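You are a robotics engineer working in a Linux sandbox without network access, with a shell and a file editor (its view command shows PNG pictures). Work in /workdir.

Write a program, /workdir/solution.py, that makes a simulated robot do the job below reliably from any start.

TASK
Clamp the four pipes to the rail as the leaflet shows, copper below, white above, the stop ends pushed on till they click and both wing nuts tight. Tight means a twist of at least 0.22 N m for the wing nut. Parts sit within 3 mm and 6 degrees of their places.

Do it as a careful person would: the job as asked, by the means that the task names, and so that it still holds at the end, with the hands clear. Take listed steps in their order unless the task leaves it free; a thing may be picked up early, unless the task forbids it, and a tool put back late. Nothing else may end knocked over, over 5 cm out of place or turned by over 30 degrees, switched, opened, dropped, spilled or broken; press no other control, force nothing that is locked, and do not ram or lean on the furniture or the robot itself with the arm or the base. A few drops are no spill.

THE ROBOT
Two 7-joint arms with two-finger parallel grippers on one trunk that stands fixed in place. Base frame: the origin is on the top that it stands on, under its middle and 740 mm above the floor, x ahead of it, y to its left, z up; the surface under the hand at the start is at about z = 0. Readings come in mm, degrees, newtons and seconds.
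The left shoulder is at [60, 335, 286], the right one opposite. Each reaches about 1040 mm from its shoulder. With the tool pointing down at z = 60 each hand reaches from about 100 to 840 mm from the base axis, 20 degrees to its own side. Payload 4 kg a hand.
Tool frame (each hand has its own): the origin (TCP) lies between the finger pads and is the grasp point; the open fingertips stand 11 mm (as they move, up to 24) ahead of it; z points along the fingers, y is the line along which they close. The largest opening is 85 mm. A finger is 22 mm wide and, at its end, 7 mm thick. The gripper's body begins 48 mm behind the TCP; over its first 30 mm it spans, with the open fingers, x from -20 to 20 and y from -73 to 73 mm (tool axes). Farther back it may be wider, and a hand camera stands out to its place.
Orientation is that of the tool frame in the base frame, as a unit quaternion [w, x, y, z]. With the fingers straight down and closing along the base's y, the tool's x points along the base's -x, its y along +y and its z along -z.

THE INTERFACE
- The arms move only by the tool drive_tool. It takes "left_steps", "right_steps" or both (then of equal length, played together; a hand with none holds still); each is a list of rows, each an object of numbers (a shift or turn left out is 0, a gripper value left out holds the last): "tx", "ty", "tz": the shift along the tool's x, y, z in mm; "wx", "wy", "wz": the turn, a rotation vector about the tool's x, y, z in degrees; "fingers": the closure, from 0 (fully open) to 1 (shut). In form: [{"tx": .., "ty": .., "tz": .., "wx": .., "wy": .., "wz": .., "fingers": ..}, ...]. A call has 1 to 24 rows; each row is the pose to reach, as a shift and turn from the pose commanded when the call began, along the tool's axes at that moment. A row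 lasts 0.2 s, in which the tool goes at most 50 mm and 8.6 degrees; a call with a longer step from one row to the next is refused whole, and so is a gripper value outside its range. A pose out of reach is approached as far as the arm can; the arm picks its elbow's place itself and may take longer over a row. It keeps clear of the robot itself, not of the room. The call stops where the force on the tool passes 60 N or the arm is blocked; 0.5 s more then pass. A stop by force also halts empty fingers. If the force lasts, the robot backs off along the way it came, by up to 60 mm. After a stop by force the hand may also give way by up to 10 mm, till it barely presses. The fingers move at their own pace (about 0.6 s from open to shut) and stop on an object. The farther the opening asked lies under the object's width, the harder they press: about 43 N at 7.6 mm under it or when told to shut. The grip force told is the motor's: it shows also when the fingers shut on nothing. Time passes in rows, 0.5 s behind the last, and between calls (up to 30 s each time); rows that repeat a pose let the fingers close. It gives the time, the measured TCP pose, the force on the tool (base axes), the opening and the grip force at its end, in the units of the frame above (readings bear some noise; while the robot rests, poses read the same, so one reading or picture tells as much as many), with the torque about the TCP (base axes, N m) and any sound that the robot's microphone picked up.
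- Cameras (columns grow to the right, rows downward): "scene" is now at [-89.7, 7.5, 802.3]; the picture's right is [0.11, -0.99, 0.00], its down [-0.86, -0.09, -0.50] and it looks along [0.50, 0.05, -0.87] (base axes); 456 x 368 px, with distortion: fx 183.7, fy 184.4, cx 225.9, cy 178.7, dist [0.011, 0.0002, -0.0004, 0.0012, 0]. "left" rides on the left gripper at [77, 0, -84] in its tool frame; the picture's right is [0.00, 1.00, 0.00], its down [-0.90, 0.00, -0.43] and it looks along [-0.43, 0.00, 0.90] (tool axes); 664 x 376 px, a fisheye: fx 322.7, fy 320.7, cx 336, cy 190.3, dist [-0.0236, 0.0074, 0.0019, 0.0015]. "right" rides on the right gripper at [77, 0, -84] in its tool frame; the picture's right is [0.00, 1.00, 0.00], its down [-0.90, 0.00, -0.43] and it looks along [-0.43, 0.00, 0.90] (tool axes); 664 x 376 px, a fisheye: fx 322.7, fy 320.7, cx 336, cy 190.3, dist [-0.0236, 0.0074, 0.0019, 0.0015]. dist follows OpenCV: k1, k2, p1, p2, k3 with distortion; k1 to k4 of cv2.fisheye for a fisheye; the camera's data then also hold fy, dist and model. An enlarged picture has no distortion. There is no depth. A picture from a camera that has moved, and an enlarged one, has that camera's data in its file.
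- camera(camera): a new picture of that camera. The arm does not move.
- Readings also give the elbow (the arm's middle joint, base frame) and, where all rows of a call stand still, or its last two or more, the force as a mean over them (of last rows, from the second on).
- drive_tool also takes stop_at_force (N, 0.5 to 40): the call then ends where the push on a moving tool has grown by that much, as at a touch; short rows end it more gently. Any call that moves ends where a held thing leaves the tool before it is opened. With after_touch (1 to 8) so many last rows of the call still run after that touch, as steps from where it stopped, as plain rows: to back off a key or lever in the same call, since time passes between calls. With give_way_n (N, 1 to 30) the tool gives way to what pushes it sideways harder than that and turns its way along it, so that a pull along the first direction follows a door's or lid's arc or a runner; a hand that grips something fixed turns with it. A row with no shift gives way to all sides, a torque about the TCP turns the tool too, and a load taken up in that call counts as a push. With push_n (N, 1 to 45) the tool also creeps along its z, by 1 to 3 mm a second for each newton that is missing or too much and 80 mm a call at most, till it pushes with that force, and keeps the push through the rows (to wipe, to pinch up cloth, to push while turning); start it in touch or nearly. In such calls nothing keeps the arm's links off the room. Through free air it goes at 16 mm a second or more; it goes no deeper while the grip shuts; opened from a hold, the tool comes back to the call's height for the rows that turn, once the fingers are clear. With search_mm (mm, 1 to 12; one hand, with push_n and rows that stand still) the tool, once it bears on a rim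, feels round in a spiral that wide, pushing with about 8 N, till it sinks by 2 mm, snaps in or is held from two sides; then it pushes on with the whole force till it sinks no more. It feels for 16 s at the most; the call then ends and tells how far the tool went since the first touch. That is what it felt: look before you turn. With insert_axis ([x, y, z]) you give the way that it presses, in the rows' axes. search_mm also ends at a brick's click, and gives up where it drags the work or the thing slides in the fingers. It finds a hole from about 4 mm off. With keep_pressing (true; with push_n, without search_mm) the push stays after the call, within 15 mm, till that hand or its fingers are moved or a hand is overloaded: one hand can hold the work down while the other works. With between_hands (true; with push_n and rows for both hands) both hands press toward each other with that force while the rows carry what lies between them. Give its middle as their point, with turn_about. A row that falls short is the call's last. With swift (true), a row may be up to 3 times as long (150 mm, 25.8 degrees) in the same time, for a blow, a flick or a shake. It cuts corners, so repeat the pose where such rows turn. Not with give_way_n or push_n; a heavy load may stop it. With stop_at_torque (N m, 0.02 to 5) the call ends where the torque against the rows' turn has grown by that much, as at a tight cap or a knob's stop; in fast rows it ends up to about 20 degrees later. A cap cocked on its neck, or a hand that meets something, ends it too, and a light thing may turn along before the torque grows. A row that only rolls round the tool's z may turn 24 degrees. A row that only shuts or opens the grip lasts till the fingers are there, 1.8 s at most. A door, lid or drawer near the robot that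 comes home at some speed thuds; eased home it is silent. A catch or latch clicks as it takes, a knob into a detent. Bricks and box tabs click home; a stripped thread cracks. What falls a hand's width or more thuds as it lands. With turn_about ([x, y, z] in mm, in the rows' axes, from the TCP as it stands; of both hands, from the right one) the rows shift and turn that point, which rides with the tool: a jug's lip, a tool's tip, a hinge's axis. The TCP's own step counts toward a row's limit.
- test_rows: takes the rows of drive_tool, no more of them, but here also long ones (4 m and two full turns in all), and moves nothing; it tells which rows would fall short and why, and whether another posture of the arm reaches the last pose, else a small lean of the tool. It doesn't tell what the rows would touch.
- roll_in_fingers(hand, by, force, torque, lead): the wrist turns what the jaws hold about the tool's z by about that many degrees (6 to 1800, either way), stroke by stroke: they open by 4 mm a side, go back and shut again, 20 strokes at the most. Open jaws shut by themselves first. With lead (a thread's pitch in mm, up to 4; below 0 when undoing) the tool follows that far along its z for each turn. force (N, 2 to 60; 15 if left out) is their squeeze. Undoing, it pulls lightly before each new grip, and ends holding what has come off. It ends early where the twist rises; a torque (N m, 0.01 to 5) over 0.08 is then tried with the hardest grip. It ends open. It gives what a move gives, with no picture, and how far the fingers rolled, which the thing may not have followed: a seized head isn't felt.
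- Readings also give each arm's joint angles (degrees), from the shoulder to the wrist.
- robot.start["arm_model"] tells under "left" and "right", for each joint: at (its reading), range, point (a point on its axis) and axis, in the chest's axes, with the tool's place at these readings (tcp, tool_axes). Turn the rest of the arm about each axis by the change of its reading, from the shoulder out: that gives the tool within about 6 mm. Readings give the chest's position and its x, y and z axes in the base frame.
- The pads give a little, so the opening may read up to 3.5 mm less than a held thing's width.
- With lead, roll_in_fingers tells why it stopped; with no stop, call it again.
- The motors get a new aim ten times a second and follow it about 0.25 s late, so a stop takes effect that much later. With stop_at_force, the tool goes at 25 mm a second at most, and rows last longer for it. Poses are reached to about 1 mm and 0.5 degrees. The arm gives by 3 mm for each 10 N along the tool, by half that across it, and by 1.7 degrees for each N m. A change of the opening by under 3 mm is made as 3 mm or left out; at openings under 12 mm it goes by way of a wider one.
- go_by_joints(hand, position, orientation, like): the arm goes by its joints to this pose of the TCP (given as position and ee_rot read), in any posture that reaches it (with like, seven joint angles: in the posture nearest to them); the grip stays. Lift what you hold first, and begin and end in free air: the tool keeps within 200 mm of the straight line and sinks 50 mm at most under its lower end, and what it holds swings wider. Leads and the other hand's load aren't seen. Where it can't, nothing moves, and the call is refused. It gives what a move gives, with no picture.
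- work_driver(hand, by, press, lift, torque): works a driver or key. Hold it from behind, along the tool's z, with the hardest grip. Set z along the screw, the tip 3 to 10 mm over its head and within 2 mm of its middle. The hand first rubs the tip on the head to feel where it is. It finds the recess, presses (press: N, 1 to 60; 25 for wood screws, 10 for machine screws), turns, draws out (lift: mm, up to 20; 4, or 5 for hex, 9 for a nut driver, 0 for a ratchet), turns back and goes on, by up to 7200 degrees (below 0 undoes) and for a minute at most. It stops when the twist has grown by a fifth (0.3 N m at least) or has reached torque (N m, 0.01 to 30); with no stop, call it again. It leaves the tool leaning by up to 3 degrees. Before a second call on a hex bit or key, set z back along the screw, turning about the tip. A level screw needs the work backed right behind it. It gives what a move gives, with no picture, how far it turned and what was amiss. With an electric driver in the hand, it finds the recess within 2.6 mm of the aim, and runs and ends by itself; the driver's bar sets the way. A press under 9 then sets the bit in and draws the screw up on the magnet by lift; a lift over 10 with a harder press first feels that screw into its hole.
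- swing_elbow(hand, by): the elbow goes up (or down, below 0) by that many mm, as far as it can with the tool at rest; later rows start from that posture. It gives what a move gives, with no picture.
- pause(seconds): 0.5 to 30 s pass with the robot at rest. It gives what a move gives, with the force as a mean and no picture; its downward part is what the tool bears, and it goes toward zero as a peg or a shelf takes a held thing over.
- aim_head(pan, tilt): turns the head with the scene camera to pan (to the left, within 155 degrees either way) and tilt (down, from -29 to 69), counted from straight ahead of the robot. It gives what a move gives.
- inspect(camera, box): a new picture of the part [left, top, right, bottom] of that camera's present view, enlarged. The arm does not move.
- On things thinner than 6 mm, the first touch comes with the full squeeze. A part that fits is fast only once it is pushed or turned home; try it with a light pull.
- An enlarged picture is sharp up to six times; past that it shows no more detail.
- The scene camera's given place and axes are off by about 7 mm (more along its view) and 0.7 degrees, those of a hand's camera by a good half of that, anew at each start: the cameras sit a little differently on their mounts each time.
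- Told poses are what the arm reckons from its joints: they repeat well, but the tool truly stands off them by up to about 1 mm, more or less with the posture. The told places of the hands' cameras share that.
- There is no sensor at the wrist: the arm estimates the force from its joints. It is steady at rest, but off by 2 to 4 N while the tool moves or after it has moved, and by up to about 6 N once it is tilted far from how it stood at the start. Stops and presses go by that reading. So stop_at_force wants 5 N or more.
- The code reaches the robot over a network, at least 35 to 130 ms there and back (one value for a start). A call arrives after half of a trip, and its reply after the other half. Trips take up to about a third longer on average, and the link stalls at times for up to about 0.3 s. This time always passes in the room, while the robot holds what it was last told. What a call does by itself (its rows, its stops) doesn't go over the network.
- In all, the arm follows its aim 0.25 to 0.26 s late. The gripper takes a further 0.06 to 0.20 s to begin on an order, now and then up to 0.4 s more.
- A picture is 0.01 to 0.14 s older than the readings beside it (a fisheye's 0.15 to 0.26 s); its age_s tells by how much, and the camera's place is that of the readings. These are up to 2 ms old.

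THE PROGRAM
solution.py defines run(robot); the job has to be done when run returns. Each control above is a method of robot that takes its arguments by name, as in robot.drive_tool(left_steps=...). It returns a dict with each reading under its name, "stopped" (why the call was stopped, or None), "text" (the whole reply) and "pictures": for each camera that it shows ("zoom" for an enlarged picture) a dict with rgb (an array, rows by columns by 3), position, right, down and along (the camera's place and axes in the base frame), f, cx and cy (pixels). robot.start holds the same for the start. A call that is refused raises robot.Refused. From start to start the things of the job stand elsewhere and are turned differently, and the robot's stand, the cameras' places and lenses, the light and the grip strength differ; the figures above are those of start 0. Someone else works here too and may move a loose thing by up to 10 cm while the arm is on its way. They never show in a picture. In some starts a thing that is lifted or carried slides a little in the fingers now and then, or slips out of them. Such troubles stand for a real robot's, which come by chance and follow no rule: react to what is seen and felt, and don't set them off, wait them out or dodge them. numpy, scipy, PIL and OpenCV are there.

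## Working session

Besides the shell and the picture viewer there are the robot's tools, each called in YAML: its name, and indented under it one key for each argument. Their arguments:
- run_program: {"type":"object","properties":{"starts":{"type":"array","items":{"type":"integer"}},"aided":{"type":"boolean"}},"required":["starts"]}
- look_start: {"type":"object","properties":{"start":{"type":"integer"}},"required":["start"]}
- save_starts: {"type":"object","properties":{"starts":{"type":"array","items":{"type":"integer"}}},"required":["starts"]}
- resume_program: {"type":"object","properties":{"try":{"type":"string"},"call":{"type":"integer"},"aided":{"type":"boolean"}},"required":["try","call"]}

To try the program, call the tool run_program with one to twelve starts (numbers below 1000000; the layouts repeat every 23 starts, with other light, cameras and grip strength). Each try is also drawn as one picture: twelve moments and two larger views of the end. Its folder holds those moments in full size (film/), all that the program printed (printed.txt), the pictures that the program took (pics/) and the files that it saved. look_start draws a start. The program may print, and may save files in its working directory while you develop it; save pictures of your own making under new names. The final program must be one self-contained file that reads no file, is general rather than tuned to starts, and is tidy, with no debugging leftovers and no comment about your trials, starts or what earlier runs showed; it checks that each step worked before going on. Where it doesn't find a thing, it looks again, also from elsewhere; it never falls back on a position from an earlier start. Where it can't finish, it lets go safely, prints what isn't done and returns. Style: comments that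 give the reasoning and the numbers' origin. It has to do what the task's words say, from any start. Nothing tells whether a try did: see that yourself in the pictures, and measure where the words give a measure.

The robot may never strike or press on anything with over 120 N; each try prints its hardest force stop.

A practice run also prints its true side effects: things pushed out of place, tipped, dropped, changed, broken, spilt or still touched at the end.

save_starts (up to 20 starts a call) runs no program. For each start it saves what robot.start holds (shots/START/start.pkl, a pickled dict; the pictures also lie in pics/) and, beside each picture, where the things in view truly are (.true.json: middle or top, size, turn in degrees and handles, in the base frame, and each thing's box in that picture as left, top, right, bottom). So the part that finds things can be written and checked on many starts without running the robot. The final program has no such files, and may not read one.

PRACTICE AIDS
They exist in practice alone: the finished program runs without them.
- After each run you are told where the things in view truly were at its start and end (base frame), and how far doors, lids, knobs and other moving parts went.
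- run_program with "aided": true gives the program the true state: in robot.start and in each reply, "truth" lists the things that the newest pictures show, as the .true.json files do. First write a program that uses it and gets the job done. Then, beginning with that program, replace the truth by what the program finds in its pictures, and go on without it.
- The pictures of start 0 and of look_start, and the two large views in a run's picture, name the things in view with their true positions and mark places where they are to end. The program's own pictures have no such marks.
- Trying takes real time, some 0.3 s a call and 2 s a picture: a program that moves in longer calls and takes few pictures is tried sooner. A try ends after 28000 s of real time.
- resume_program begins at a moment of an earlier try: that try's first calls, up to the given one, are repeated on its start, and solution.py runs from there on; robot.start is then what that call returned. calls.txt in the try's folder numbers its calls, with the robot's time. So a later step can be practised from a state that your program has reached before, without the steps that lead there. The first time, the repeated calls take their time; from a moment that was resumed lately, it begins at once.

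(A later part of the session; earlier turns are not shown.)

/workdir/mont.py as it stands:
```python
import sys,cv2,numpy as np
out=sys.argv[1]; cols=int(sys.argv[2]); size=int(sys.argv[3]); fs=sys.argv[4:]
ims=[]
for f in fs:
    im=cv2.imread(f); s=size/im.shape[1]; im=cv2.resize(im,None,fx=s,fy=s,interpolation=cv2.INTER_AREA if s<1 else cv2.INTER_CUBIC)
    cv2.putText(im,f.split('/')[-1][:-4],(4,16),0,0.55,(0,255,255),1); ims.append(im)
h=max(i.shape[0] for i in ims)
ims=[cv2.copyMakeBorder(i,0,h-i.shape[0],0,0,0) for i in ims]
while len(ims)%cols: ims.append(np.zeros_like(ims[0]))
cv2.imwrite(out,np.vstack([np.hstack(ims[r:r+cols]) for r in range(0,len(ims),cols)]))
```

```bash
cd /workdir && cat runs/046_start135/printed.txt | head -80; ls runs/046_start135 runs/046_start135/pics; cat runs/046_start135/calls.txt
```

```text
Traceback (most recent call last):
  File "solution.py", line 2362, in run
    JOB[0]=job=Job(robot); job.survey()
                           ~~~~~~~~~~^^
  File "solution.py", line 1707, in survey
    self.calibrate(arm)
    ~~~~~~~~~~~~~~^^^^^
  File "solution.py", line 1737, in calibrate
    raise Hopeless(f"the {arm.side} camera doesn't see the rail well enough")
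<run_path>.Hopeless: the right camera doesn't see the rail well enough
runs/046_start135:
calls.txt
film
film.png
pics
printed.txt
solution.py

runs/046_start135/pics:
000_left.json
000_left.png
000_right.json
000_right.png
000_scene.json
000_scene.png
007_left.json
007_left.png
010_left.json
010_left.png
014_left.json
014_left.png
020_right.json
020_right.png
023_right.json
023_right.png
027_right.json
027_right.png
1 0.2 s test_rows
2 4.6 s drive_tool
3 4.8 s test_rows
4 9.6 s drive_tool
5 11.2 s drive_tool
6 11.3 s camera
7 11.8 s test_rows
8 13.9 s drive_tool
9 14.0 s camera
10 14.5 s test_rows
11 17.7 s drive_tool
12 17.8 s camera
13 18.3 s test_rows
14 21.3 s drive_tool
15 21.5 s test_rows
16 24.4 s drive_tool
17 24.5 s camera
18 24.9 s test_rows
19 26.9 s drive_tool
20 27.0 s camera
21 27.4 s test_rows
22 30.6 s drive_tool
23 30.7 s camera
```

```bash
cd /workdir && cat src/a_head.py src/h_job.py
```

```text
"""Clamp four pipes to the rail, in the ten steps of the leaflet.

Each hand camera is first calibrated on the rail. Loose parts are found by colour and
outline, and measured by fitting the edges of their models to enlarged pictures. A part
that lies the wrong way up is turned in quarter turns on the table before it is fitted.
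Every step is checked by touch, sound or sight, and tried again if it went wrong.

Units are mm, degrees and newtons. A pose is a 4 x 4 matrix in the base frame.
"""
import contextlib
import copy
import functools
import itertools
from collections import namedtuple

import cv2
import numpy as np
from scipy.ndimage import gaussian_filter
from scipy.optimize import least_squares
from scipy.spatial.transform import Rotation


class Setback(Exception):
    """A step went wrong in a way that another try may mend."""


class OutOfReach(Setback):
    """An arm has no way to a pose; it hasn't moved."""


class Hopeless(Exception):
    """A step can't be done."""


# ---------------------------------------------------------------------------- geometry

X, Y, Z = np.eye(3)


def pose(position=(0, 0, 0), turn=(0, 0, 0)):
    """A pose from a position and either a rotation vector or a rotation matrix."""
    result = np.eye(4)
    result[:3, 3] = position
    result[:3, :3] = turn if np.ndim(turn) == 2 else Rotation.from_rotvec(turn, degrees=True).as_matrix()
    return result


def shift(x=0.0, y=0.0, z=0.0):
    return pose((x, y, z))


def spin(axis, angle):
    return pose(turn=axis * float(angle))


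def inverse(frame):
    return pose(-frame[:3, :3].T @ frame[:3, 3], frame[:3, :3].T)


def apply(frame, points):
    return np.asarray(points, float) @ frame[:3, :3].T + frame[:3, 3]


def twist(frame):
    """The six numbers of a pose: its shift and its rotation vector."""
    return np.r_[frame[:3, 3], Rotation.from_matrix(frame[:3, :3]).as_rotvec(degrees=True)]


def untwist(numbers):
    return pose(numbers[:3], numbers[3:])


def blend(start, end, share):
    """The pose that lies the given share of the way from one pose to another."""
    return start @ untwist(share * twist(inverse(start) @ end))


def level(frame):
    """The pose with the same origin and heading whose z points straight up."""
    return pose(frame[:3, 3], Z * (heading(frame[:3, 0]) if abs(frame[2, 0]) < 0.7 else heading(frame[:3, 1])))


def gap(first, second):
    """The distance and the angle between two poses."""
    numbers = twist(inverse(first) @ second)
    return np.linalg.norm(numbers[:3]), np.linalg.norm(numbers[3:])


def heading(vector):
    return np.degrees(np.arctan2(vector[1], vector[0]))


def wrap(angle, period=360):
    return (angle + period / 2) % period - period / 2


def unit(vectors):
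    return vectors / np.maximum(np.linalg.norm(vectors, axis=-1, keepdims=True), 1e-9)


def grid(*axes):
    """Every combination of the values given for each axis, one a row."""
    return np.stack(np.meshgrid(*axes, indexing="ij"), -1).reshape(-1, len(axes)).astype(float)


def span(limit, step):
    return np.arange(-limit, limit + step / 2, step)


# ----------------------------------------------------------------------------- the job

# Places to look from, for the left hand (x, y, z, yaw, pitch); the right hand mirrors them.
FIRST_LOOKS = [(560, 170, 340, 180, -15), (330, 230, 360, 180, -15), (210, 130, 360, 90, -15)]
MORE_LOOKS = [[(250, 300, 260, 180, 10), (300, 0, 260, 135, -10), (480, 60, 260, 90, -15), (650, 250, 260, 90, -15),
               (680, 400, 260, 90, -15)],
              [(100, 130, 280, -130, 20), (-80, 130, 260, -90, 20)]]
PARK = (400, 560, 380)                          # beside the work and over the leaflet
MOST_SEARCHES = 12                              # of up to three minutes each
PASSAGE = [(320, 170), (110, 115), (-110, 115)]  # between an arm's column and the mast


class Job:
    """The two arms, and what is known of the table."""

    def __init__(self, robot):
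        readings = dict(robot.start)
        self.robot, self.table = robot, Table()
        self.arms = [Arm(robot, readings, side, self.table.leaflet) for side in ("left", "right")]
        self.planner = Planner(self.table, self.arms)
        self.handled = None     # the kind of part that a hand last went for
        self.mishaps = {}       # for each kind, where a part of it last went astray
        self.searches = 0       # how often a part has been searched for
        self.fast = False       # whether the present step's part has clicked or been tightened, if it has to

    def other(self, arm):
        return self.arms[arm is self.arms[0]]

    # ---- moving about

    def route(self, arm, goal, then, opening):
        """A path that keeps the hand and its load clear of the room, and that the arm can follow
        on to the poses `then`. Paths may rise, go by the passage, and turn the wrist either way."""
        start = arm.aim
        passage = np.array(PASSAGE) * (1, arm.sign)
        detours = [passage[:0]] + [passage[i:j][::way] for i in range(3) for j in range(i + 1, 4)
                                   for way in ((1, -1) if j > i + 1 else (1,))]
        turns = wrap(yaw_and_pitch(goal)[0] - yaw_and_pitch(start)[0]) + np.array([-360, 0, 360])
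        onward = [blend(first, second, share) for first, second in zip([goal, *then], then) for share in (0.5, 1)]
        paths, costs, rehearsals = [], [], []
        for height, detour, turn in itertools.product((0, 165, 210, 280, 380), detours, turns):
            ends = np.maximum([start[2, 3], goal[2, 3]], height)
            rises = ends - (start[2, 3], goal[2, 3])
            if abs(turn) > 440 or (height and rises.sum() < 10):
                continue
            corners = np.c_[np.vstack([start[:2, 3], detour, goal[:2, 3]]), np.linspace(*ends, len(detour) + 2)]
            length = np.linalg.norm(np.diff(corners, axis=0), axis=1).sum()
            path = sweep(start, goal, corners, turn, min(int(max(length / 47, abs(turn) / 24)) + 2, 19))
            # A pose is repeated at a corner, which the lagging arm would cut.
            paths.append(path[:1] * 2 * bool(rises[0]) + path[1:-1] + path[-1:] * 2 * bool(rises[1]) + [goal])
            costs.append((length + 2 * rises.sum()) / 200 + abs(turn) / 150)
            path = sweep(start, goal, corners, turn, 20)
            rehearsals.append([(start + path[0]) / 2] + path + [blend(path[-1], goal, 0.5), goal] + onward)
        strains = arm.chain.rehearse(arm.read("joint angles"), np.array(rehearsals))[0]
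        costs += strains.max(1) / 2 + strains[:, -1]
        points = Body(hand_model(opening), FLAT).points
        if arm.load:
            points = np.vstack([points, arm.load.body.points])
        bodies = self.table.bodies() + [Body(hand_model(WIDE_OPEN), self.other(arm).pose)]
        margin = min(18, *[clearance(apply(tool, points), bodies) - 2 for tool in (start, goal)])
        clear = (paths[index] for index in np.argsort(costs) if all(
            clearance(apply(tool, points), bodies) > margin and arm.chain.leeway(*arm.chain.elbow(tool)) > 0
            for first, second in zip([start] + paths[index], paths[index]) for tool in creep(first, second, 25)[1:]))
        for path in itertools.islice(clear, 5):
            if arm.reaches(path + list(then)):
                return path
        raise OutOfReach(f"the {arm.side} arm has no way to {goal[:3, 3].round()}")

    def travel(self, arm, goal, then=(), alone=True, opening=WIDE_OPEN):
        """Go to a pose through free air, with the other arm out of the way; an empty hand opens."""
        if alone:
            self.park(self.other(arm))
        # Right beside the other arm's column, the robot allows hardly any move but one away from it.
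        away = (arm.aim[:3, 3] - self.other(arm).chain.shoulder) * (1, 1, 0)
        if np.linalg.norm(away) < 185 and gap(arm.aim, goal)[0] > 70:
            arm.drive([shift(*35 * unit(away)) @ arm.aim])
        arm.lift_elbow(25)
        path, opening = self.route(arm, goal, then, arm.opening if arm.load else opening), None if arm.load else opening
        log("  leeway", arm.side, arm.chain.rehearse(arm.read("joint angles"), np.array([path + list(then)]))[1].min())
        if arm.chain.rehearse(arm.read("joint angles"), np.array([path + list(then)]))[1].min() > 35:
            return arm.move(path, opening)
        # The elbow is kept right up where the upper arm has to pass over the leaflet's top.
        for first in range(0, len(path), 3):
            arm.lift_elbow(6)
            arm.move(path[first:first + 3], opening)
        arm.lift_elbow(6)

    def go_to_any(self, arm, goals):
        """Go to the handiest of some poses that the arm can get to."""
        for goal in sorted(goals, key=lambda tool: arm.chain.cost(tool) + gap(arm.aim, tool)[1] / 200)[:4]:
            with contextlib.suppress(Setback):
                return self.travel(arm, goal)
        raise OutOfReach(f"the {arm.side} arm has no way to {goals[0][:3, 3].round()}")

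    def park(self, arm):
        """Go aside, with the hand turned about as it is now, but away from the last joint's ends."""
        place = np.array(PARK) * (1, arm.sign, 1)
        if np.linalg.norm(arm.aim[:3, 3] - place) > 20:
            roll = np.clip(-arm.sign * arm.read("joint angles")[6], -100, 100)
            self.travel(arm, tool_pose(place, arm.bearing(place) + 180 + roll), alone=False)

    # ---- looking

    def tour(self, looks):
        """Yield an arm with a wide picture from each of the places that it can get to."""
        for arm in sorted(self.arms, key=lambda arm: abs(arm.aim[1, 3])):
            for x, y, z, yaw, pitch in looks:
                with contextlib.suppress(Setback):
                    self.travel(arm, tool_pose((x, arm.sign * y, z), arm.sign * yaw, pitch))
                    yield arm, arm.look()

    def view(self, picture, fingers):
        view = View(picture, ROBOT_BODIES + [fingers])
        self.table.map(view)
        return view

    def survey(self):
        """Find the rail, calibrate both cameras on it, and then find the leaflet and the parts."""
        shots, rails = [], []
        for looks in (FIRST_LOOKS, MORE_LOOKS[0]):
            for arm, picture in self.tour(looks):
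                shots.append((arm, picture, arm.fingers))
                rails += self.view(picture, arm.fingers).find([RAIL], self.table.top)
            rail = max(rails, key=lambda part: part.trust, default=None)
            if rail and rail.trust > POSSIBLE:
                break
        else:
            raise Hopeless("the rail wasn't found")
        self.table.rail = rail.pose
        self.table.find_leaflet()
        for arm in sorted(self.arms, key=lambda arm: abs(arm.aim[1, 3])):
            self.calibrate(arm)
        self.table.bare[:] = False
        views = [self.view(picture.corrected(arm.correction), fingers) for arm, picture, fingers in shots]
        self.table.find_leaflet()
        for view in views:
            self.table.note(view)
        self.search(MORE_LOOKS, NEEDED)

    def search(self, tours, kinds):
        """Look from more places for as long as parts of these kinds are missing."""
        for looks in tours:
            if self.table.missing(kinds):
                for arm, picture in self.tour(looks):
                    self.table.note(self.view(picture, arm.fingers))
                    if not self.table.missing(kinds):
                        return

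    def calibrate(self, arm):
        """Views from four sides tell the camera's offset, which turns with the hand, from the rail's place."""
        bearing, fits = arm.bearing(self.table.rail[:3, 3]), []
        for roll, pitch, distance, aside in ((50, -15, 300, -100), (135, 10, 290, 100), (225, -25, 310, -100),
                                             (310, 0, 290, 100), (180, -10, 350, 0), (90, -10, 350, 0)):
            if len(fits) < 4:
                with contextlib.suppress(Setback):
                    self.travel(arm, arm.lookout(self.table.rail[:3, 3], bearing + roll, pitch, distance, aside))
                    picture = arm.look_at(Body(RAIL.model, self.table.rail), 25)
                    fit = Fit(picture, RAIL.model, self.table.rail, self.table.rail, [9, 9, 7, 1, 1, 2], [arm.fingers],
                              grid(span(18, 1.5), span(18, 1.5), span(9, 4.5), [0], [0], span(1.5, 0.75)))
                    fits += [fit] if fit.support > 0.55 else []
        if len(fits) < 3:
            raise Hopeless(f"the {arm.side} camera doesn't see the rail well enough")
        arm.correction, arm.rail = calibrate(fits, self.table.rail)
        self.table.rail = arm.rail
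```

```bash
cd /workdir && cat src/e_arms.py
```

```text
# -------------------------------------------------------------------------------- arms

def tool_pose(position, yaw, pitch=0.0):
    """Fingers down, with the camera behind them looking toward `yaw`; they lean that way by `pitch`."""
    return pose(position, Z * yaw) @ spin(Y, 180 - pitch)


def yaw_and_pitch(tool):
    yaw = heading(tool[:3, 1]) - 90
    return yaw, np.degrees(np.arctan2(tool[:3, 2] @ spin(Z, yaw)[:3, 0], -tool[2, 2]))


# The fingers swing as they close: the closure, and how far the tips stand ahead of the TCP, by opening.
OPENINGS = (0, 21.7, 29.4, 38.4, 51.1, 68.5, 85.2)
CLOSURES = (1, 0.75, 0.65, 0.55, 0.4, 0.2, 0)
TIPS = (24.1, 24.2, 24, 22.9, 21, 17, 11)
WIDE_OPEN, SHUT = 85, 0
PAD = 11.0      # half a finger's width


def tip(opening):
    return np.interp(opening, OPENINGS, TIPS)


@functools.lru_cache(None)
def finger_model(opening):
    """The gripper's front, which its camera sees: the palm, and for each finger its tip, pad and knuckle."""
    inner, end = opening / 2, tip(opening)
    solids = [block(-20, 20, -73, 73, -80, -48)]
    for turn in (FLAT, ABOUT):
        solids += [block(-PAD, PAD, inner, inner + 6.5, end - 7, end, turn),
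                   block(-PAD, PAD, inner, inner + 13, end - 38, end - 7, turn),
                   block(-20, 20, inner, inner + 28, -48, end - 38, turn)]
    return Model(solids)


@functools.lru_cache(None)
def hand_model(opening):
    """The same with the gripper's body, the wrist, and the camera's bracket, to which the robot
    itself gives up to 10 mm more room than it takes."""
    return Model(finger_model(opening).solids + [post(43, -138, -80), block(-60, 102, -14, 14, -121, -85),
                                                 block(-46, 78, -48, 48, -170, -138), post(48, -355, -170)])


def lowest(tool, opening):
    """The height of the fingers' lowest corner."""
    return apply(tool, finger_model(opening).points)[:, 2].min()


def raised(frame, height):
    return shift(z=height) @ frame


def at_height(frame, height):
    return raised(frame, height - frame[2, 3])


def creep(start, end, step):
    """Poses a short row apart, for a gentle touch."""
    return [blend(start, end, share) for share in np.linspace(0, 1, int(gap(start, end)[0] / step) + 2)]


def sweep(start, goal, corners, turn, count):
    """Tool poses along a line through some corners. The hand turns about the upright by `turn`,
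    while its lean goes over from that of the start to that of the goal."""
    shares = np.linspace(0, 1, count)
    lengths = np.r_[0, np.cumsum(np.linalg.norm(np.diff(corners, axis=0), axis=1) + 1e-6)]
    leans = [unit(np.cross(tool[:3, 2], Z)) * np.arccos(np.clip(-tool[2, 2], -1, 1)) for tool in (start, goal)]
    path = np.tile(np.eye(4), (count, 1, 1))
    path[:, :3, 3] = np.transpose([np.interp(shares * lengths[-1], lengths, column) for column in corners.T])
    path[:, :3, :3] = (Rotation.from_rotvec(leans[0] + np.outer(shares, leans[1] - leans[0]))
                       * Rotation.from_rotvec(np.outer(shares, Z * turn), degrees=True)
                       * Rotation.from_rotvec(-leans[0])).as_matrix() @ start[:3, :3]
    return list(path)


class Chain:
    """An arm's joints, from the robot's own model of them. `hurdles` are the bodies that stand as high as its links."""

    WRIST, UPPER_ARM, FOREARM = 310.0, 420.8, 314.4     # between the joints' points in that model
    RADIUS = 47.0                                       # of the links

    def __init__(self, start, side, hurdles):
        model, chest = start["arm_model"][side], pose(start["chest position"], np.transpose(start["chest axes"]))
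        self.zero, self.ranges = np.array(model["at"]), np.array(model["range"])
        self.points, self.axes = apply(chest, model["point"]), unit(model["axis"] @ chest[:3, :3].T)
        self.tool = chest @ pose(model["tcp"], np.transpose(model["tool_axes"]))
        self.shoulder, self.hurdles = np.r_[self.points[0, :2], self.points[1, 2]], hurdles

    def reckon(self, joints):
        """For rows of joint angles: the tool's poses, how they change with each joint (in m and rad),
        and the joints' places."""
        frames, points, axes = np.tile(np.eye(4), (len(joints), 1, 1)), [], []
        for point, axis, angles in zip(self.points, self.axes, (joints - self.zero).T):
            points.append(frames[:, :3, :3] @ point + frames[:, :3, 3])
            axes.append(frames[:, :3, :3] @ axis)
            turns = Rotation.from_rotvec(np.outer(angles, axis), degrees=True).as_matrix()
            frames[:, :3, :3] = frames[:, :3, :3] @ turns
            frames[:, :3, 3] = points[-1] - frames[:, :3, :3] @ point
        frames = frames @ self.tool
        return frames, np.dstack([np.cross(axes, frames[:, :3, 3] - points) / 1000, axes]).transpose(1, 2, 0), points

    def leeway(self, elbow, wrist):
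        """How far the links stay from the hurdles, for places of the elbow and the wrist as seen from the shoulder."""
        shares = np.linspace(0, 1, 15)[:, None, None]
        points = self.shoulder + np.vstack([shares * elbow, elbow + shares * (wrist - elbow)])
        least = np.full(points.shape[1], np.inf)
        for model, place in self.hurdles:
            for solid in model.solids:
                distances = solid.distance(apply(inverse(place @ solid.frame), points.reshape(-1, 3)))
                least = np.minimum(least, distances.reshape(len(points), -1).min(0))
        return least.reshape(elbow.shape[:-1]) - self.RADIUS

    def strain(self, joints, leeway):
        """What it costs to be near a hurdle, near the joints' ends, or near a straight wrist. That has to
        spin to follow the tool, and may come out of it bent the other way, with little turn left."""
        margins = np.minimum(joints - self.ranges[:, 0], self.ranges[:, 1] - joints) / (30, 20, 100, 20, 100, 18, 40)
        margins = np.concatenate([margins, (joints[..., 5:6] - 5) / 30, leeway[..., None] / 30], -1)
        return 6 * (np.clip(1 - margins, 0, 1.5) ** 2).sum(-1)

    def rehearse(self, joints, paths):
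        """The strain and the leeway along each of some equally long paths. The robot follows rows
        with the least motion of its joints, and so does this."""
        joints, strains, leeways = np.tile(joints, (len(paths), 1)), [], []
        for goals in np.swapaxes(paths, 0, 1):
            for _ in range(3):
                frames, slopes, points = self.reckon(joints)
                errors = np.c_[(goals - frames)[:, :3, 3] / 1000,
                               Rotation.from_matrix(goals[:, :3, :3] @ frames[:, :3, :3].swapaxes(1, 2)).as_rotvec()]
                damped = slopes @ slopes.swapaxes(1, 2) + 1e-4 * np.eye(6)
                steps = slopes.swapaxes(1, 2) @ np.linalg.solve(damped, errors[..., None])
                joints = np.clip(joints + np.degrees(steps[..., 0]), *self.ranges.T)
            leeways.append(self.leeway(points[3] - self.shoulder, points[5] - self.shoulder))
            strains.append(self.strain(joints, leeways[-1]) + 20 * (np.linalg.norm(errors, axis=1) > 0.02))
        return np.transpose(strains), np.transpose(leeways)

    def elbow(self, tool):
        """The highest place of the elbow for a pose, and the wrist's place, both from the shoulder."""
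        line = apply(tool, -self.WRIST * Z) - self.shoulder
        length = np.linalg.norm(line)
        along = min((self.UPPER_ARM ** 2 - self.FOREARM ** 2 + length ** 2) / (2 * length), self.UPPER_ARM)
        upward = unit(Z - line * line[2] / length ** 2)
        return along * unit(line) + np.sqrt(self.UPPER_ARM ** 2 - along ** 2) * upward, line

    def cost(self, tool):
        """What it costs to hold a pose with the elbow up. The joints' ranges are alike both ways,
        so the signs of the angles don't matter."""
        elbow, wrist = self.elbow(tool)
        forearm, hinge = unit(wrist - elbow), unit(np.cross(Z, wrist))
        bend = np.cross(forearm, tool[:3, 2])
        cosines = [1, 1, 1, unit(elbow) @ forearm, unit(bend) @ hinge, forearm @ tool[:3, 2], -unit(bend) @ tool[:3, 1]]
        joints = np.degrees(np.arccos(np.clip(cosines, -1, 1)))
        # Right over the shoulder the arm has to swing round. On its way across, it has to pass before the mast.
        across = -wrist[1] / self.shoulder[1]
        margins = np.array([np.hypot(wrist[0], wrist[1]) - 60,
                            self.shoulder[0] + wrist[0] / across + 10 if across > 0.85 else 70])
        if margins.min() < 0 or not (10 < joints[3] < 146 and joints[4] < 135 and 8 < joints[5] < 122):
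            return np.inf
        leeway = self.leeway(elbow, wrist)
        if leeway < 5:
            return np.inf
        return self.strain(joints, leeway) + 6 * (np.maximum(1 - margins / (180, 70), 0) ** 2).sum()


HOVER = 110.0       # this high over its place, even the lowest clamp clears the stud's tip


class Arm:
    """One arm with its hand and camera."""

    def __init__(self, robot, readings, side, hurdles):
        self.robot, self.readings, self.side = robot, readings, side
        self.sign = 1 if side == "left" else -1
        self.chain = Chain(robot.start, side, hurdles)
        self.aim = self.pose            # the pose last commanded, from which rows count
        self.lens = robot.start["pictures"][side]
        self.mount = inverse(self.pose) @ Picture(self.lens).told
        self.correction = np.eye(4)     # of the camera's pose, from the calibration
        self.rail = None                # the rail's pose as this arm reckons it
        self.load = None                # the part in the hand, with its pose in the tool's frame
        self.width = 0                  # of what the fingers last closed on
        self.pitch = 0                  # of the hand when it took up its load

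    def call(self, control, **arguments):
        reply = getattr(self.robot, control)(**arguments)
        self.readings.update(reply)
        return reply

    def read(self, name):
        return np.array(self.readings[f"{self.side}_{name}"], float)

    @property
    def pose(self):
        return pose(self.read("position"), Rotation.from_quat(np.roll(self.read("ee_rot"), -1)).as_matrix())

    @property
    def opening(self):
        return round(float(self.read("width")))

    @property
    def roll(self):
        """The last joint's angle from its stop; it falls as the hand turns clockwise, seen from above."""
        return 180 - self.sign * self.read("joint angles")[6]

    @property
    def fingers(self):
        return Body(finger_model(self.opening), self.pose)

    def row(self, goal, opening=None):
        row = dict(zip(("tx", "ty", "tz", "wx", "wy", "wz"), twist(inverse(self.aim) @ goal).tolist()))
        return row if opening is None else dict(row, fingers=float(np.interp(opening, OPENINGS, CLOSURES)))

    def drive(self, path, opening=None, **options):
        """Follow a list of poses, and end at rest. Returns the reply, which tells of a stop."""
        poses = []
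        for start, end in zip([self.aim] + path, path):
            distance, angle = gap(start, end)
            count = int(max(distance / 48, angle / 8.3)) + 1
            poses += [blend(start, end, (i + 1) / count) for i in range(count)]
        # 20 rows turn by less than half a turn, so that their rotation vectors don't wrap round.
        for first in range(0, len(poses), 20):
            chunk = poses[first:first + 20]
            rows = [self.row(goal, opening) for goal in chunk + chunk[-1:]]
            reply = self.call("drive_tool", **{f"{self.side}_steps": rows}, **options)
            self.follow(chunk[-1], reply)
            self.mind_load()
            if reply["stopped"]:
                break
        return reply

    def mind_load(self):
        """The pads give by up to 3.5 mm; fingers that have closed further have lost their load."""
        if self.load and self.opening < self.width - 6:
            name, self.load = self.load.kind.name, None
            raise Setback(f"the {name} slipped out of the {self.side} hand")

    def follow(self, goal, reply):
        """Keep track of the commanded pose, which isn't told. A stop leaves it about where the tool
        is. In free air the measured pose is blended in, as errors in the rows' axes would add up."""
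        way = goal[:3, 3] - self.aim[:3, 3]
        if reply["stopped"] and gap(self.aim, goal)[1] < 1:
            self.aim = shift(*unit(way) * (unit(way) @ (self.pose - self.aim)[:3, 3])) @ self.aim
        else:
            self.aim = goal
        distance, angle = gap(self.aim, self.pose)
        if np.linalg.norm(self.read("wrist_force")) < 8 and (distance > 4 or angle > 2):
            self.aim = self.pose
        elif np.linalg.norm(self.read("wrist_force")) < 4 and not reply["stopped"]:
            self.aim = blend(self.aim, self.pose, 0.4)

    def move(self, path, opening=None):
        """Follow a path through free air."""
        reply = self.drive(path, opening)
        distance, angle = gap(self.pose, path[-1])
        if reply["stopped"] or distance > 6 or angle > 3:
            self.aim = self.pose
            raise Setback(f"the {self.side} arm didn't arrive: {reply['stopped'] or 'out of reach'}")

    def feel(self, goal, slow=4.0, beyond=0.0, force=6):
        """Go straight to a pose and on beyond it, till something is touched. The stop comes 0.25 s late,
        so the last stretch is taken slowly. Returns by how much the tool is short of the pose."""
        way = unit((goal - self.aim)[:3, 3])
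        # The force reading drifts while the arm moves; an early stop is only believed if it recurs.
        for threshold in (force, force + 5):
            near = shift(*-way * np.clip(way @ (goal - self.aim)[:3, 3], 0, slow)) @ goal
            reply = self.drive(creep(near, shift(*way * beyond) @ goal, 1.2), stop_at_force=threshold)
            short = way @ (goal - self.pose)[:3, 3]
            if not reply["stopped"] or short < 1.5:
                break
        return short

    def grip(self, opening):
        """Only move the fingers; such a row lasts till they are there."""
        self.call("drive_tool", **{f"{self.side}_steps": [{"fingers": self.row(self.aim, opening)["fingers"]}]})

    def close_on(self, width):
        self.grip(SHUT)
        self.width = width
        if abs(self.opening - width) > 4:
            found = self.opening
            self.grip(max(found, width) + 12)
            raise Setback(f"the {self.side} hand closed to {found} mm instead of {width}")

    def leave(self, opening):
        """Let go, and rise."""
        self.load = None
        self.grip(opening)
        self.rise()

    def rise(self):
        """Near the robot's body or its other arm the hand may not get all the way up; no part is over 44 mm high."""
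        height = self.pose[2, 3]
        if self.drive([raised(self.aim, HOVER)])["stopped"] or self.pose[2, 3] < height + 45:
            raise Setback(f"the {self.side} hand can't rise")

    def reaches(self, path):
        rows, last = [self.row(goal) for goal in path], np.zeros(3)
        for row in rows:    # past half a turn, the rotation vector has to run on rather than wrap round
            turn = np.array([row["wx"], row["wy"], row["wz"]])
            last = min(turn, turn - 360 * unit(turn), key=lambda choice: np.linalg.norm(choice - last))
            row.update(zip(("wx", "wy", "wz"), last.tolist()))
        try:
            reply = self.robot.test_rows(**{f"{self.side}_steps": rows})
        except self.robot.Refused:
            return False
        return "every row is in reach" in reply["text"]

    def bearing(self, point):
        return heading(point - self.chain.shoulder)

    def lift_elbow(self, tolerance):
        """Rows let the elbow wander to the side."""
        drop = (self.chain.shoulder + self.chain.elbow(self.pose)[0] - self.read("elbow"))[2]
        if drop > tolerance:
            self.swing_elbow(drop + 10)

    def swing_elbow(self, rise):
        with contextlib.suppress(self.robot.Refused):
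            self.call("swing_elbow", hand=self.side, by=float(rise))

    def lookout(self, point, yaw, pitch, distance, aside=0):
        """The tool's pose from which a point is seen a little above the fingers."""
        tool = tool_pose((0, 0, 0), yaw, pitch)
        return shift(*(point - apply(tool @ self.mount, (aside, -0.1 * distance, distance)))) @ tool

    def develop(self, data):
        """A picture's told place differs from the hand's by up to a millimetre; what counts is the hand's."""
        turn = Picture(data).told[:3, :3] @ self.mount[:3, :3].T
        return Picture(dict(data, position=self.pose[:3, 3] + turn @ self.mount[:3, 3]), self.correction)

    def look(self):
        return self.develop(self.call("camera", camera=self.side)["pictures"][self.side])

    def look_at(self, body, margin=12):
        """An enlarged picture of a body and a margin round it."""
        camera = self.pose @ self.mount @ self.correction
        pixels = Picture(self.lens).project(apply(body.pose, body.model.points), camera)
        size = np.array(self.lens["rgb"].shape[1::-1])
        scale = self.lens["f"] / np.linalg.norm((camera - body.pose)[:3, 3])
        low = np.clip(pixels.min(0) - margin * scale, 0, size - 110)
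        high = np.clip(pixels.max(0) + margin * scale, low + 110, size)     # sharp up to six times
        reply = self.call("inspect", camera=self.side, box=[int(value) for value in (*low, *high)])
        return self.develop(reply["pictures"]["zoom"])
```

```bash
cd /workdir && python mont.py /tmp/m.png 3 660 runs/046_start135/pics/007_left.png runs/046_start135/pics/010_left.png runs/046_start135/pics/014_left.png runs/046_start135/pics/020_right.png runs/046_start135/pics/023_right.png runs/046_start135/pics/027_right.png
```

```text
(no output)
```

View /tmp/m.png

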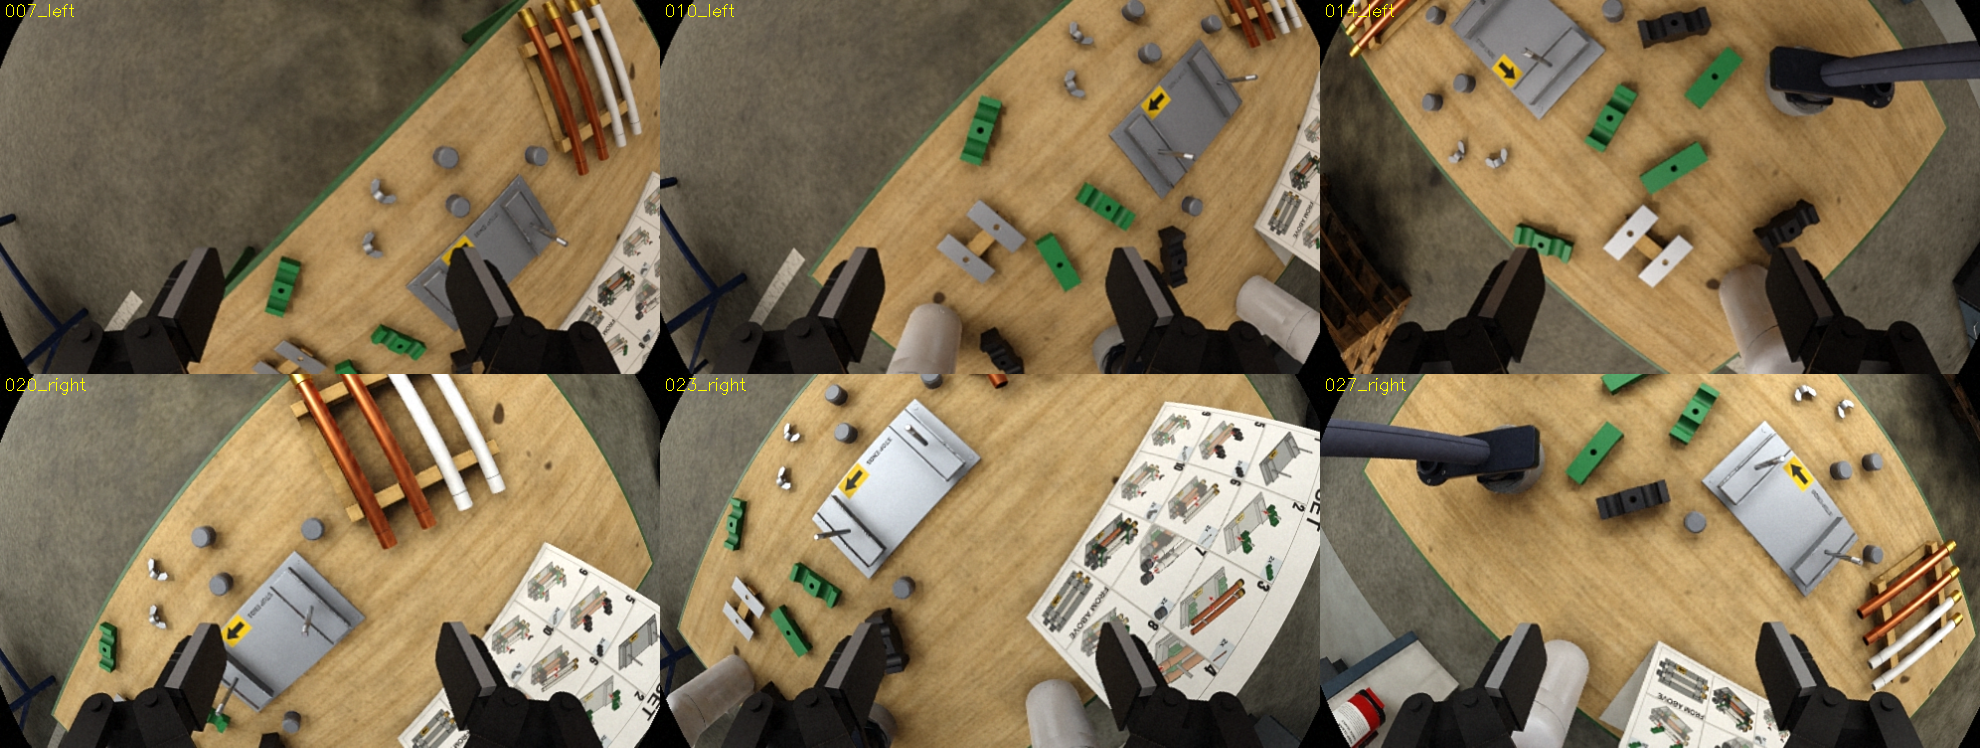

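```bash
cd /workdir && cat src/f_table.py; cat x_log.py; cat st.py; cat leaf_fit.py | head -60
```

```text
# ------------------------------------------------------------------ what is on the table

# The robot's own mast (foot, plate and pole) and the columns of its arms, measured in the hands' pictures.
ROBOT_BODIES = [Body(Model([post(51, 0, 80), block(-116, 66, -25, 25, 78, 104), post(18, 104, 118, shift(-88)),
                            post(17, 0, 700, pose((-5, 0, 100), Y * -11))]), FLAT),
                *(Body(Model([post(50, 0, 200), post(58, 200, 350)]), shift(60, y)) for y in (-332, 332))]
# The wood that a pipe or a cover starts on, in that part's frame.
RACK = Model([block(-92, 92, -48, 48, -25, -15), block(-92, -68, -48, 48, -25, -5), block(68, 92, -48, 48, -25, -5)])
BATTEN = Model([block(-14, 14, -35, 35, -16, -2)])
# The leaflet, an A3 sheet at 61 degrees, with the strut behind it and 15 mm to spare at either side.
LEAFLET = Model([block(-3, 302, -225, 225, -160, 0)])
# What the pipes, the stop ends and the fingers round them pass through or hide, in the rail's frame.
WORKSPACE = Model([block(-146, 180, -64, 64, 0, 120)])
NEEDED = {GREEN: 4, BLACK: 2, COVER: 2, COPPER: 2, WHITE: 2, STOP_END: 4, NUT: 2}


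class Table:
    """All that has been seen of the table and the things on it."""

    def __init__(self):
        self.bare = np.zeros(GROUND.shape[:2], bool)    # where wood has been seen
        self.top = np.zeros(GROUND.shape[:2], np.uint8)
        self.rail, self.leaflet, self.stands = None, [], []
        self.loose, self.fitted = [], []                # the poses of fitted parts are in the rail's frame

    def assembly(self, rail=None, without=None):
        rail = self.rail if rail is None else rail
        return [] if rail is None else [Body(RAIL.model, rail)] + [
            Body(part.kind.model, rail @ part.pose) for part in self.fitted if part is not without]

    def bodies(self, without=None, trust=0):
        return (ROBOT_BODIES + self.leaflet + self.stands + self.assembly()
                + [part.body for part in self.loose if part is not without and part.trust > trust])

    def things(self):
        """The bodies that aren't wooden, each with its colour, from the lowest up."""
        parts = [(part.body, part.kind.colours[0]) for part in self.loose if part.trust > CERTAIN]
        return (parts + list(zip(self.assembly(), ["grey"] + [part.kind.colours[0] for part in self.fitted]))
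                + [(body, "grey") for body in ROBOT_BODIES + self.leaflet])

    @property
    def workspace(self):
        return Body(WORKSPACE, self.rail)

    @property
    def finished(self):
        """The assembly as it will be in the end."""
        return [Body(kind.model, self.rail @ goal) for kind, goal in STEPS]

    def missing(self, kinds):
        parts = self.fitted + [part for part in self.loose if part.trust > SURE]
        return [kind for kind in kinds if sum(part.kind is kind for part in parts) < NEEDED[kind]]

    def map(self, view):
        """Add the wood that a view shows. The top is the outline round the largest stretch of it."""
        self.bare |= cv2.morphologyEx(view.share("wood"), cv2.MORPH_OPEN, disc(4)) > 0
        outline = largest_outline(self.bare)
        if outline is not None:
            self.top = cv2.fillConvexPoly(np.zeros_like(self.top), outline, 1)

    def find_leaflet(self):
        """The leaflet hides the largest part of the top. Its foot is that part's longest side toward
        the rail, and from there it leans back."""
        hidden = self.top & ~self.bare
        cv2.circle(hidden, to_cells(self.rail[:3, 3]).astype(int).tolist(), round(160 / CELL), 0, -1)
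        outline = largest_outline(cv2.morphologyEx(hidden, cv2.MORPH_OPEN, disc(20)))
        if outline is None:
            return
        corners = cv2.approxPolyDP(outline, 8 / CELL, True)[:, 0] * CELL + MAP_CORNER
        sides = np.roll(corners, -1, 0) - corners
        middles, backs = corners + sides / 2, sides @ [[0, 1], [-1, 0]]
        backs *= np.sign((backs * (corners.mean(0) - middles)).sum(1))[:, None]
        foot = (backs * unit(middles - self.rail[:2, 3])).sum(1).argmax()
        self.leaflet[:] = [Body(LEAFLET, pose([*middles[foot], 0], Z * heading(backs[foot])) @ spin(Y, -61))]

    def note(self, view):
        """Bring the list of loose parts up to date with a view."""
        for body in self.leaflet + self.assembly():
            view.cover(body)
        wood = view.share("wood")
        self.loose = [part for part in self.loose if view.filled(part.body, wood) < 0.6]
        for part in self.loose:
            if part.trust > CERTAIN and view.filled(part.body, wood) < 0.2:
                view.cover(part.body)
        # Large things first, since a corner of one may pass for a small one.
        for kinds in ([COPPER, WHITE], [GREEN], [BLACK, COVER], [STOP_END, NUT]):
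            for part in view.find(kinds, self.top):
                self.add(part)

    def holds(self, part):
        return sample(self.top, to_cells(part.core)[None]).mean() > 0.7

    def add(self, part):
        """Take a find into the list, unless it is off the top or a better one is in its place."""
        if part.trust < POSSIBLE or not self.holds(part):
            return
        rivals = [other for other in self.loose if part.overlaps(other)]
        if all(part.rank > other.rank for other in rivals):
            self.loose = [other for other in self.loose if other not in rivals] + [part]
            stand = {COPPER: RACK, WHITE: RACK, COVER: BATTEN}.get(part.kind)
            if stand and part.trust > SURE and not self.fitted:
                self.stands = [body for body in self.stands if gap(body.pose, part.pose)[0] > 20]
                self.stands.append(Body(stand, level(part.pose) @ shift(z=part.kind.rests[0][2, 3] - part.pose[2, 3])))

    def free_spots(self, origin):
        """A few places to set a part down, with their costs: roomy, well inside the top, handy for
        both arms and not far from where the part comes from."""
        spots = grid(np.arange(160, 660, 35), np.arange(-280, 300, 35))
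        spots = spots[sample(cv2.erode(self.top, disc(55)), to_cells(spots)[None])[0] > 0]
        rings = [circle_samples(radius, 5, 15)[:, :3] for radius in (10, 30, 50, 70, 90)]
        bodies, costs = self.bodies() + [self.workspace], []
        for spot in spots:
            crowding = next((len(rings) - count for count, ring in enumerate(rings)
                             if clearance(ring + [*spot, 0], bodies) < 12), 0)
            costs.append(crowding + np.linalg.norm(spot - (380, 30)) / 200 + np.linalg.norm(spot - origin) / 400)
        chosen = []
        for index in np.argsort(costs):
            if len(chosen) < 4 and all(np.linalg.norm(spots[index] - spot) > 70 for _, spot in chosen):
                chosen.append((costs[index], spots[index]))
        return chosen


import pickle, time, traceback
np.set_printoptions(precision=2,suppress=True,linewidth=200)
LIMIT=3600; VERBOSE=True; JOB=[None]; NCALL=[0]; T0=time.time()
def log(*a,fit=None):
    a=[str(x).replace("np.float32","").replace("np.float64","") if isinstance(x,list) else x for x in a]
    j=JOB[0]
    if a[0]=='  leeway' and a[2]>35: return
    print(f"[{NCALL[0]} {j.arms[0].readings['time_s']:.0f}s]",*[round(float(x),2) if isinstance(x,(float,np.floating)) else x for x in a],flush=True)
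    if fit is not None:
        im=fit.picture.rgb[:,:,::-1].copy(); w=getattr(fit,'weights',np.zeros(len(fit.points)))
        if len(w)!=len(fit.points): w=np.zeros(len(fit.points))
        for p,q in zip(fit.pixels(fit.change) if len(w) else [],w): cv2.circle(im,(int(p[0]*16),int(p[1]*16)),16,(255,255,0) if q>.5 else (0,0,255),-1,cv2.LINE_AA,4)
        keepfit(fit); cv2.imwrite(f"fit_{NCALL[0]:04d}.jpg",im)
_oi=Fit.__init__
def _ni(self,*a): self.args=a; _oi(self,*a)
Fit.__init__=_ni
def mname(m):
    for k in [RAIL,*NEEDED]:
        if k.model is m: return k.name
    for o in range(90):
        if finger_model(o) is m: return o
def keepfit(f):
    p,m,g,ab,sl,*r=f.args
    pickle.dump(dict(png=cv2.imencode('.png',p.rgb)[1],pic={k:v for k,v in vars(p).items() if k not in ('rgb','blurs')},model=mname(m),rest=(g,ab,sl),
       screens=[(mname(b[0]),b[1]) for b in (r[0] if r else []) if mname(b[0]) is not None],trials=r[1] if len(r)>1 else None),open(f'fit_{NCALL[0]:04d}.pkl','wb'))
class Counted:
    def __init__(s,r): s.r=r; s.start=r.start; s.Refused=r.Refused
    def __getattr__(s,n):
        def f(**k):
            NCALL[0]+=1
            out=getattr(s.r,n)(**k)
            if out.get('time_s',0)>s.start['time_s']+LIMIT: raise Hopeless('TEST TIME LIMIT')
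            if n!='test_rows' and (out.get('heard') or out.get('stopped') and 'stop_at' not in str(k.keys())): print('   !!',NCALL[0],n,out.get('heard'),out.get('stopped'))
            if n=='test_rows' and 'every row' not in out['text']: print('   ??',NCALL[0],out['text'][:170]) if 'debug' not in globals() else 0
            if n=='drive_tool' and VERBOSE and ('short' in out['text'] or 'reach' in out['text']): print('   ~~',NCALL[0],out['text'][:300].replace('\n',' '),out['left_joint angles'],out['right_joint angles'],out['right_elbow'],out['left_elbow'])
            if n!='test_rows' and JOB[0] and 'right_elbow' in out:
                a=JOB[0].arms[1]; t=pose(out['right_position'],Rotation.from_quat(np.roll(out['right_ee_rot'],-1)).as_matrix())
                lw=a.chain.leeway(np.array(out['right_elbow'])-a.chain.shoulder,apply(t,-310*Z)-a.chain.shoulder)
                if lw<22 and n!='inspect': print('   LW',NCALL[0],n,round(float(lw),1),np.round(out['right_elbow']),(a.chain.shoulder+a.chain.elbow(t)[0]).round())
            return out
        return f
KINDS={k.name:k for k in NEEDED}
def save(job,i):
    T=job.table; pk=lambda ps:[(p.kind.name,p.pose,p.trust,p.guesses) for p in ps]
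    pickle.dump(dict(i=i,call=NCALL[0],bare=np.packbits(T.bare),top=np.packbits(T.top),rail=T.rail,leaflet=[(b.model.solids[0].low,b.model.solids[0].high,b.pose) for b in T.leaflet],
      stands=[(b.model is RACK,b.pose) for b in T.stands],loose=pk(T.loose),fitted=pk(T.fitted),arms=[(a.correction,a.rail,a.mount,a.aim,None,{k:v for k,v in a.lens.items() if k!='rgb'}) for a in job.arms]),open(f'state_{i:02d}.pkl','wb'))
    print('SAVED',i,'call',NCALL[0],'cpu',round(time.process_time()),'wall',round(time.time()-T0))
def restore(robot,d):
    st=robot.start; st.setdefault('pictures',{})
    for side,a in zip(('left','right'),d['arms']): st['pictures'][side]=dict(a[5],rgb=np.zeros((376,664,3),np.uint8))
    job=Job(robot); T=job.table; sh=T.bare.shape; up=lambda ps:[Part(KINDS[n],p,t,g) for n,p,t,g in ps]
    T.bare=np.unpackbits(d['bare'])[:T.bare.size].reshape(sh)>0; T.top=np.unpackbits(d['top'])[:T.bare.size].reshape(sh); T.rail=d['rail']
    T.leaflet[:]=[Body(LEAFLET,level(p@spin(Y,50))@spin(Y,-61)) for l,h,p in d['leaflet']]; T.stands=[Body(RACK if r else BATTEN,p) for r,p in d['stands']]
    T.loose,T.fitted=up(d['loose']),up(d['fitted'])
    for a,x in zip(job.arms,d['arms']): a.correction,a.rail,a.mount,a.aim=x[:4]
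    NCALL[0]=d['call']
    return job
STATE=None
def run(robot):
    if "debug" in globals(): return debug(robot)
    robot=Counted(robot); first=0
    if STATE:
        import base64,zlib; d=pickle.loads(zlib.decompress(base64.b64decode(STATE))); JOB[0]=job=restore(robot,d); first=d['i']
    else:
        JOB[0]=job=Job(robot); job.survey()
        for a in job.arms: log('cal',twist(a.correction),twist(a.rail))
        for p in job.table.loose: log(' ',p.kind.name,p.pose[:3,3].round(),p.trust)
    for i,(kind,goal) in list(enumerate(STEPS))[first:]:
        save(job,i)
        try: job.fit(kind,goal)
        except (Setback,Hopeless) as e: traceback.print_exc(); print('SETBACK',e); return
    for a in job.arms:
        with contextlib.suppress(Setback): job.park(a)
    log('DONE')
def keep_sighting(kind,point,picture,things):
    out=[]
    for (m,p),c in things:
        out.append((mname(m) if mname(m) is not None else ('robot',[b.model for b in ROBOT_BODIES].index(m)) if m in [b.model for b in ROBOT_BODIES] else ('leaf',m.solids[0].low,m.solids[0].high),p,c))
    pickle.dump(dict(kind=kind.name,point=point,png=cv2.imencode('.png',picture.rgb)[1],pic={k:v for k,v in vars(picture).items() if k not in ('rgb','blurs')},things=out),open(f'sight_{NCALL[0]:04d}.pkl','wb'))
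    cv2.imwrite(f'sight_{NCALL[0]:04d}.jpg',picture.rgb[:,:,::-1])
# offline job from a saved state: job=offline('035_start14',15)
exec(open('/workdir/dev.py').read())
_x=open('/workdir/x_log.py').read()
exec(_x[_x.index('KINDS='):_x.index('STATE=None')]); NCALL=[0]
class Fake:
    class Refused(Exception): pass
def offline(run,i):
    r=Fake(); r.start=pickle.load(open(f"/workdir/shots/{int(run.split('start')[1])%23}/start.pkl",'rb'))
    return restore(r,pickle.load(open(f'/workdir/runs/{run}/state_{i:02d}.pkl','rb')))
exec(open('/workdir/st.py').read())
import re
def shots(run):
    return sorted([f for f in glob.glob(f'runs/{run}/pics/*.png') if re.search(r'/(\d+)_(left|right)',f) and '/000' not in f],key=lambda f:int(re.search(r'/(\d+)_',f.split('pics')[1])[1]))[:6]
best={}
for d in sorted(glob.glob('runs/0[34]*_start*')):
    if os.path.exists(d+'/state_00.pkl') and len(shots(d[5:]))==6: best[int(d.split('start')[1])%23]=d[5:]
if __name__=='__main__':
  print(sorted(best)); ims=[]
  for lay,run in sorted(best.items()):
    j=offline(run,0)
    if not j.table.leaflet: print(run,'NO LEAFLET'); continue
    b=j.table.leaflet[0]; foot=level(b.pose@spin(Y,47)); h=b.model.solids[0].high[1]-25
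    print(lay,run,foot[:2,3].round(),round(heading(foot[:3,0])),round(2*h),'rail',j.table.rail[:2,3].round(), twist(inverse(j.table.rail)@foot)[[0,1,5]].round())
    f=[f for f in shots(run) if 'right' in f][1]; p=Picture(loadpic(f),j.arms[1].correction); im=p.rgb[:,:,::-1].copy(); pl=foot@spin(Y,-62)
    for a,c in (((0,-210),(0,210)),((350,-210),(350,210)),((0,-210),(350,-210)),((0,210),(350,210))):
        cv2.polylines(im,[p.project(apply(pl,np.c_[np.linspace(a,c,30),np.zeros(30)])).astype(np.int32)],False,(0,0,255),1)
    cv2.putText(im,str(lay),(10,40),0,1.2,(255,255,255),2); ims.append(im[:,250:])
  sheet(ims,6,'leaf.png',330)
```

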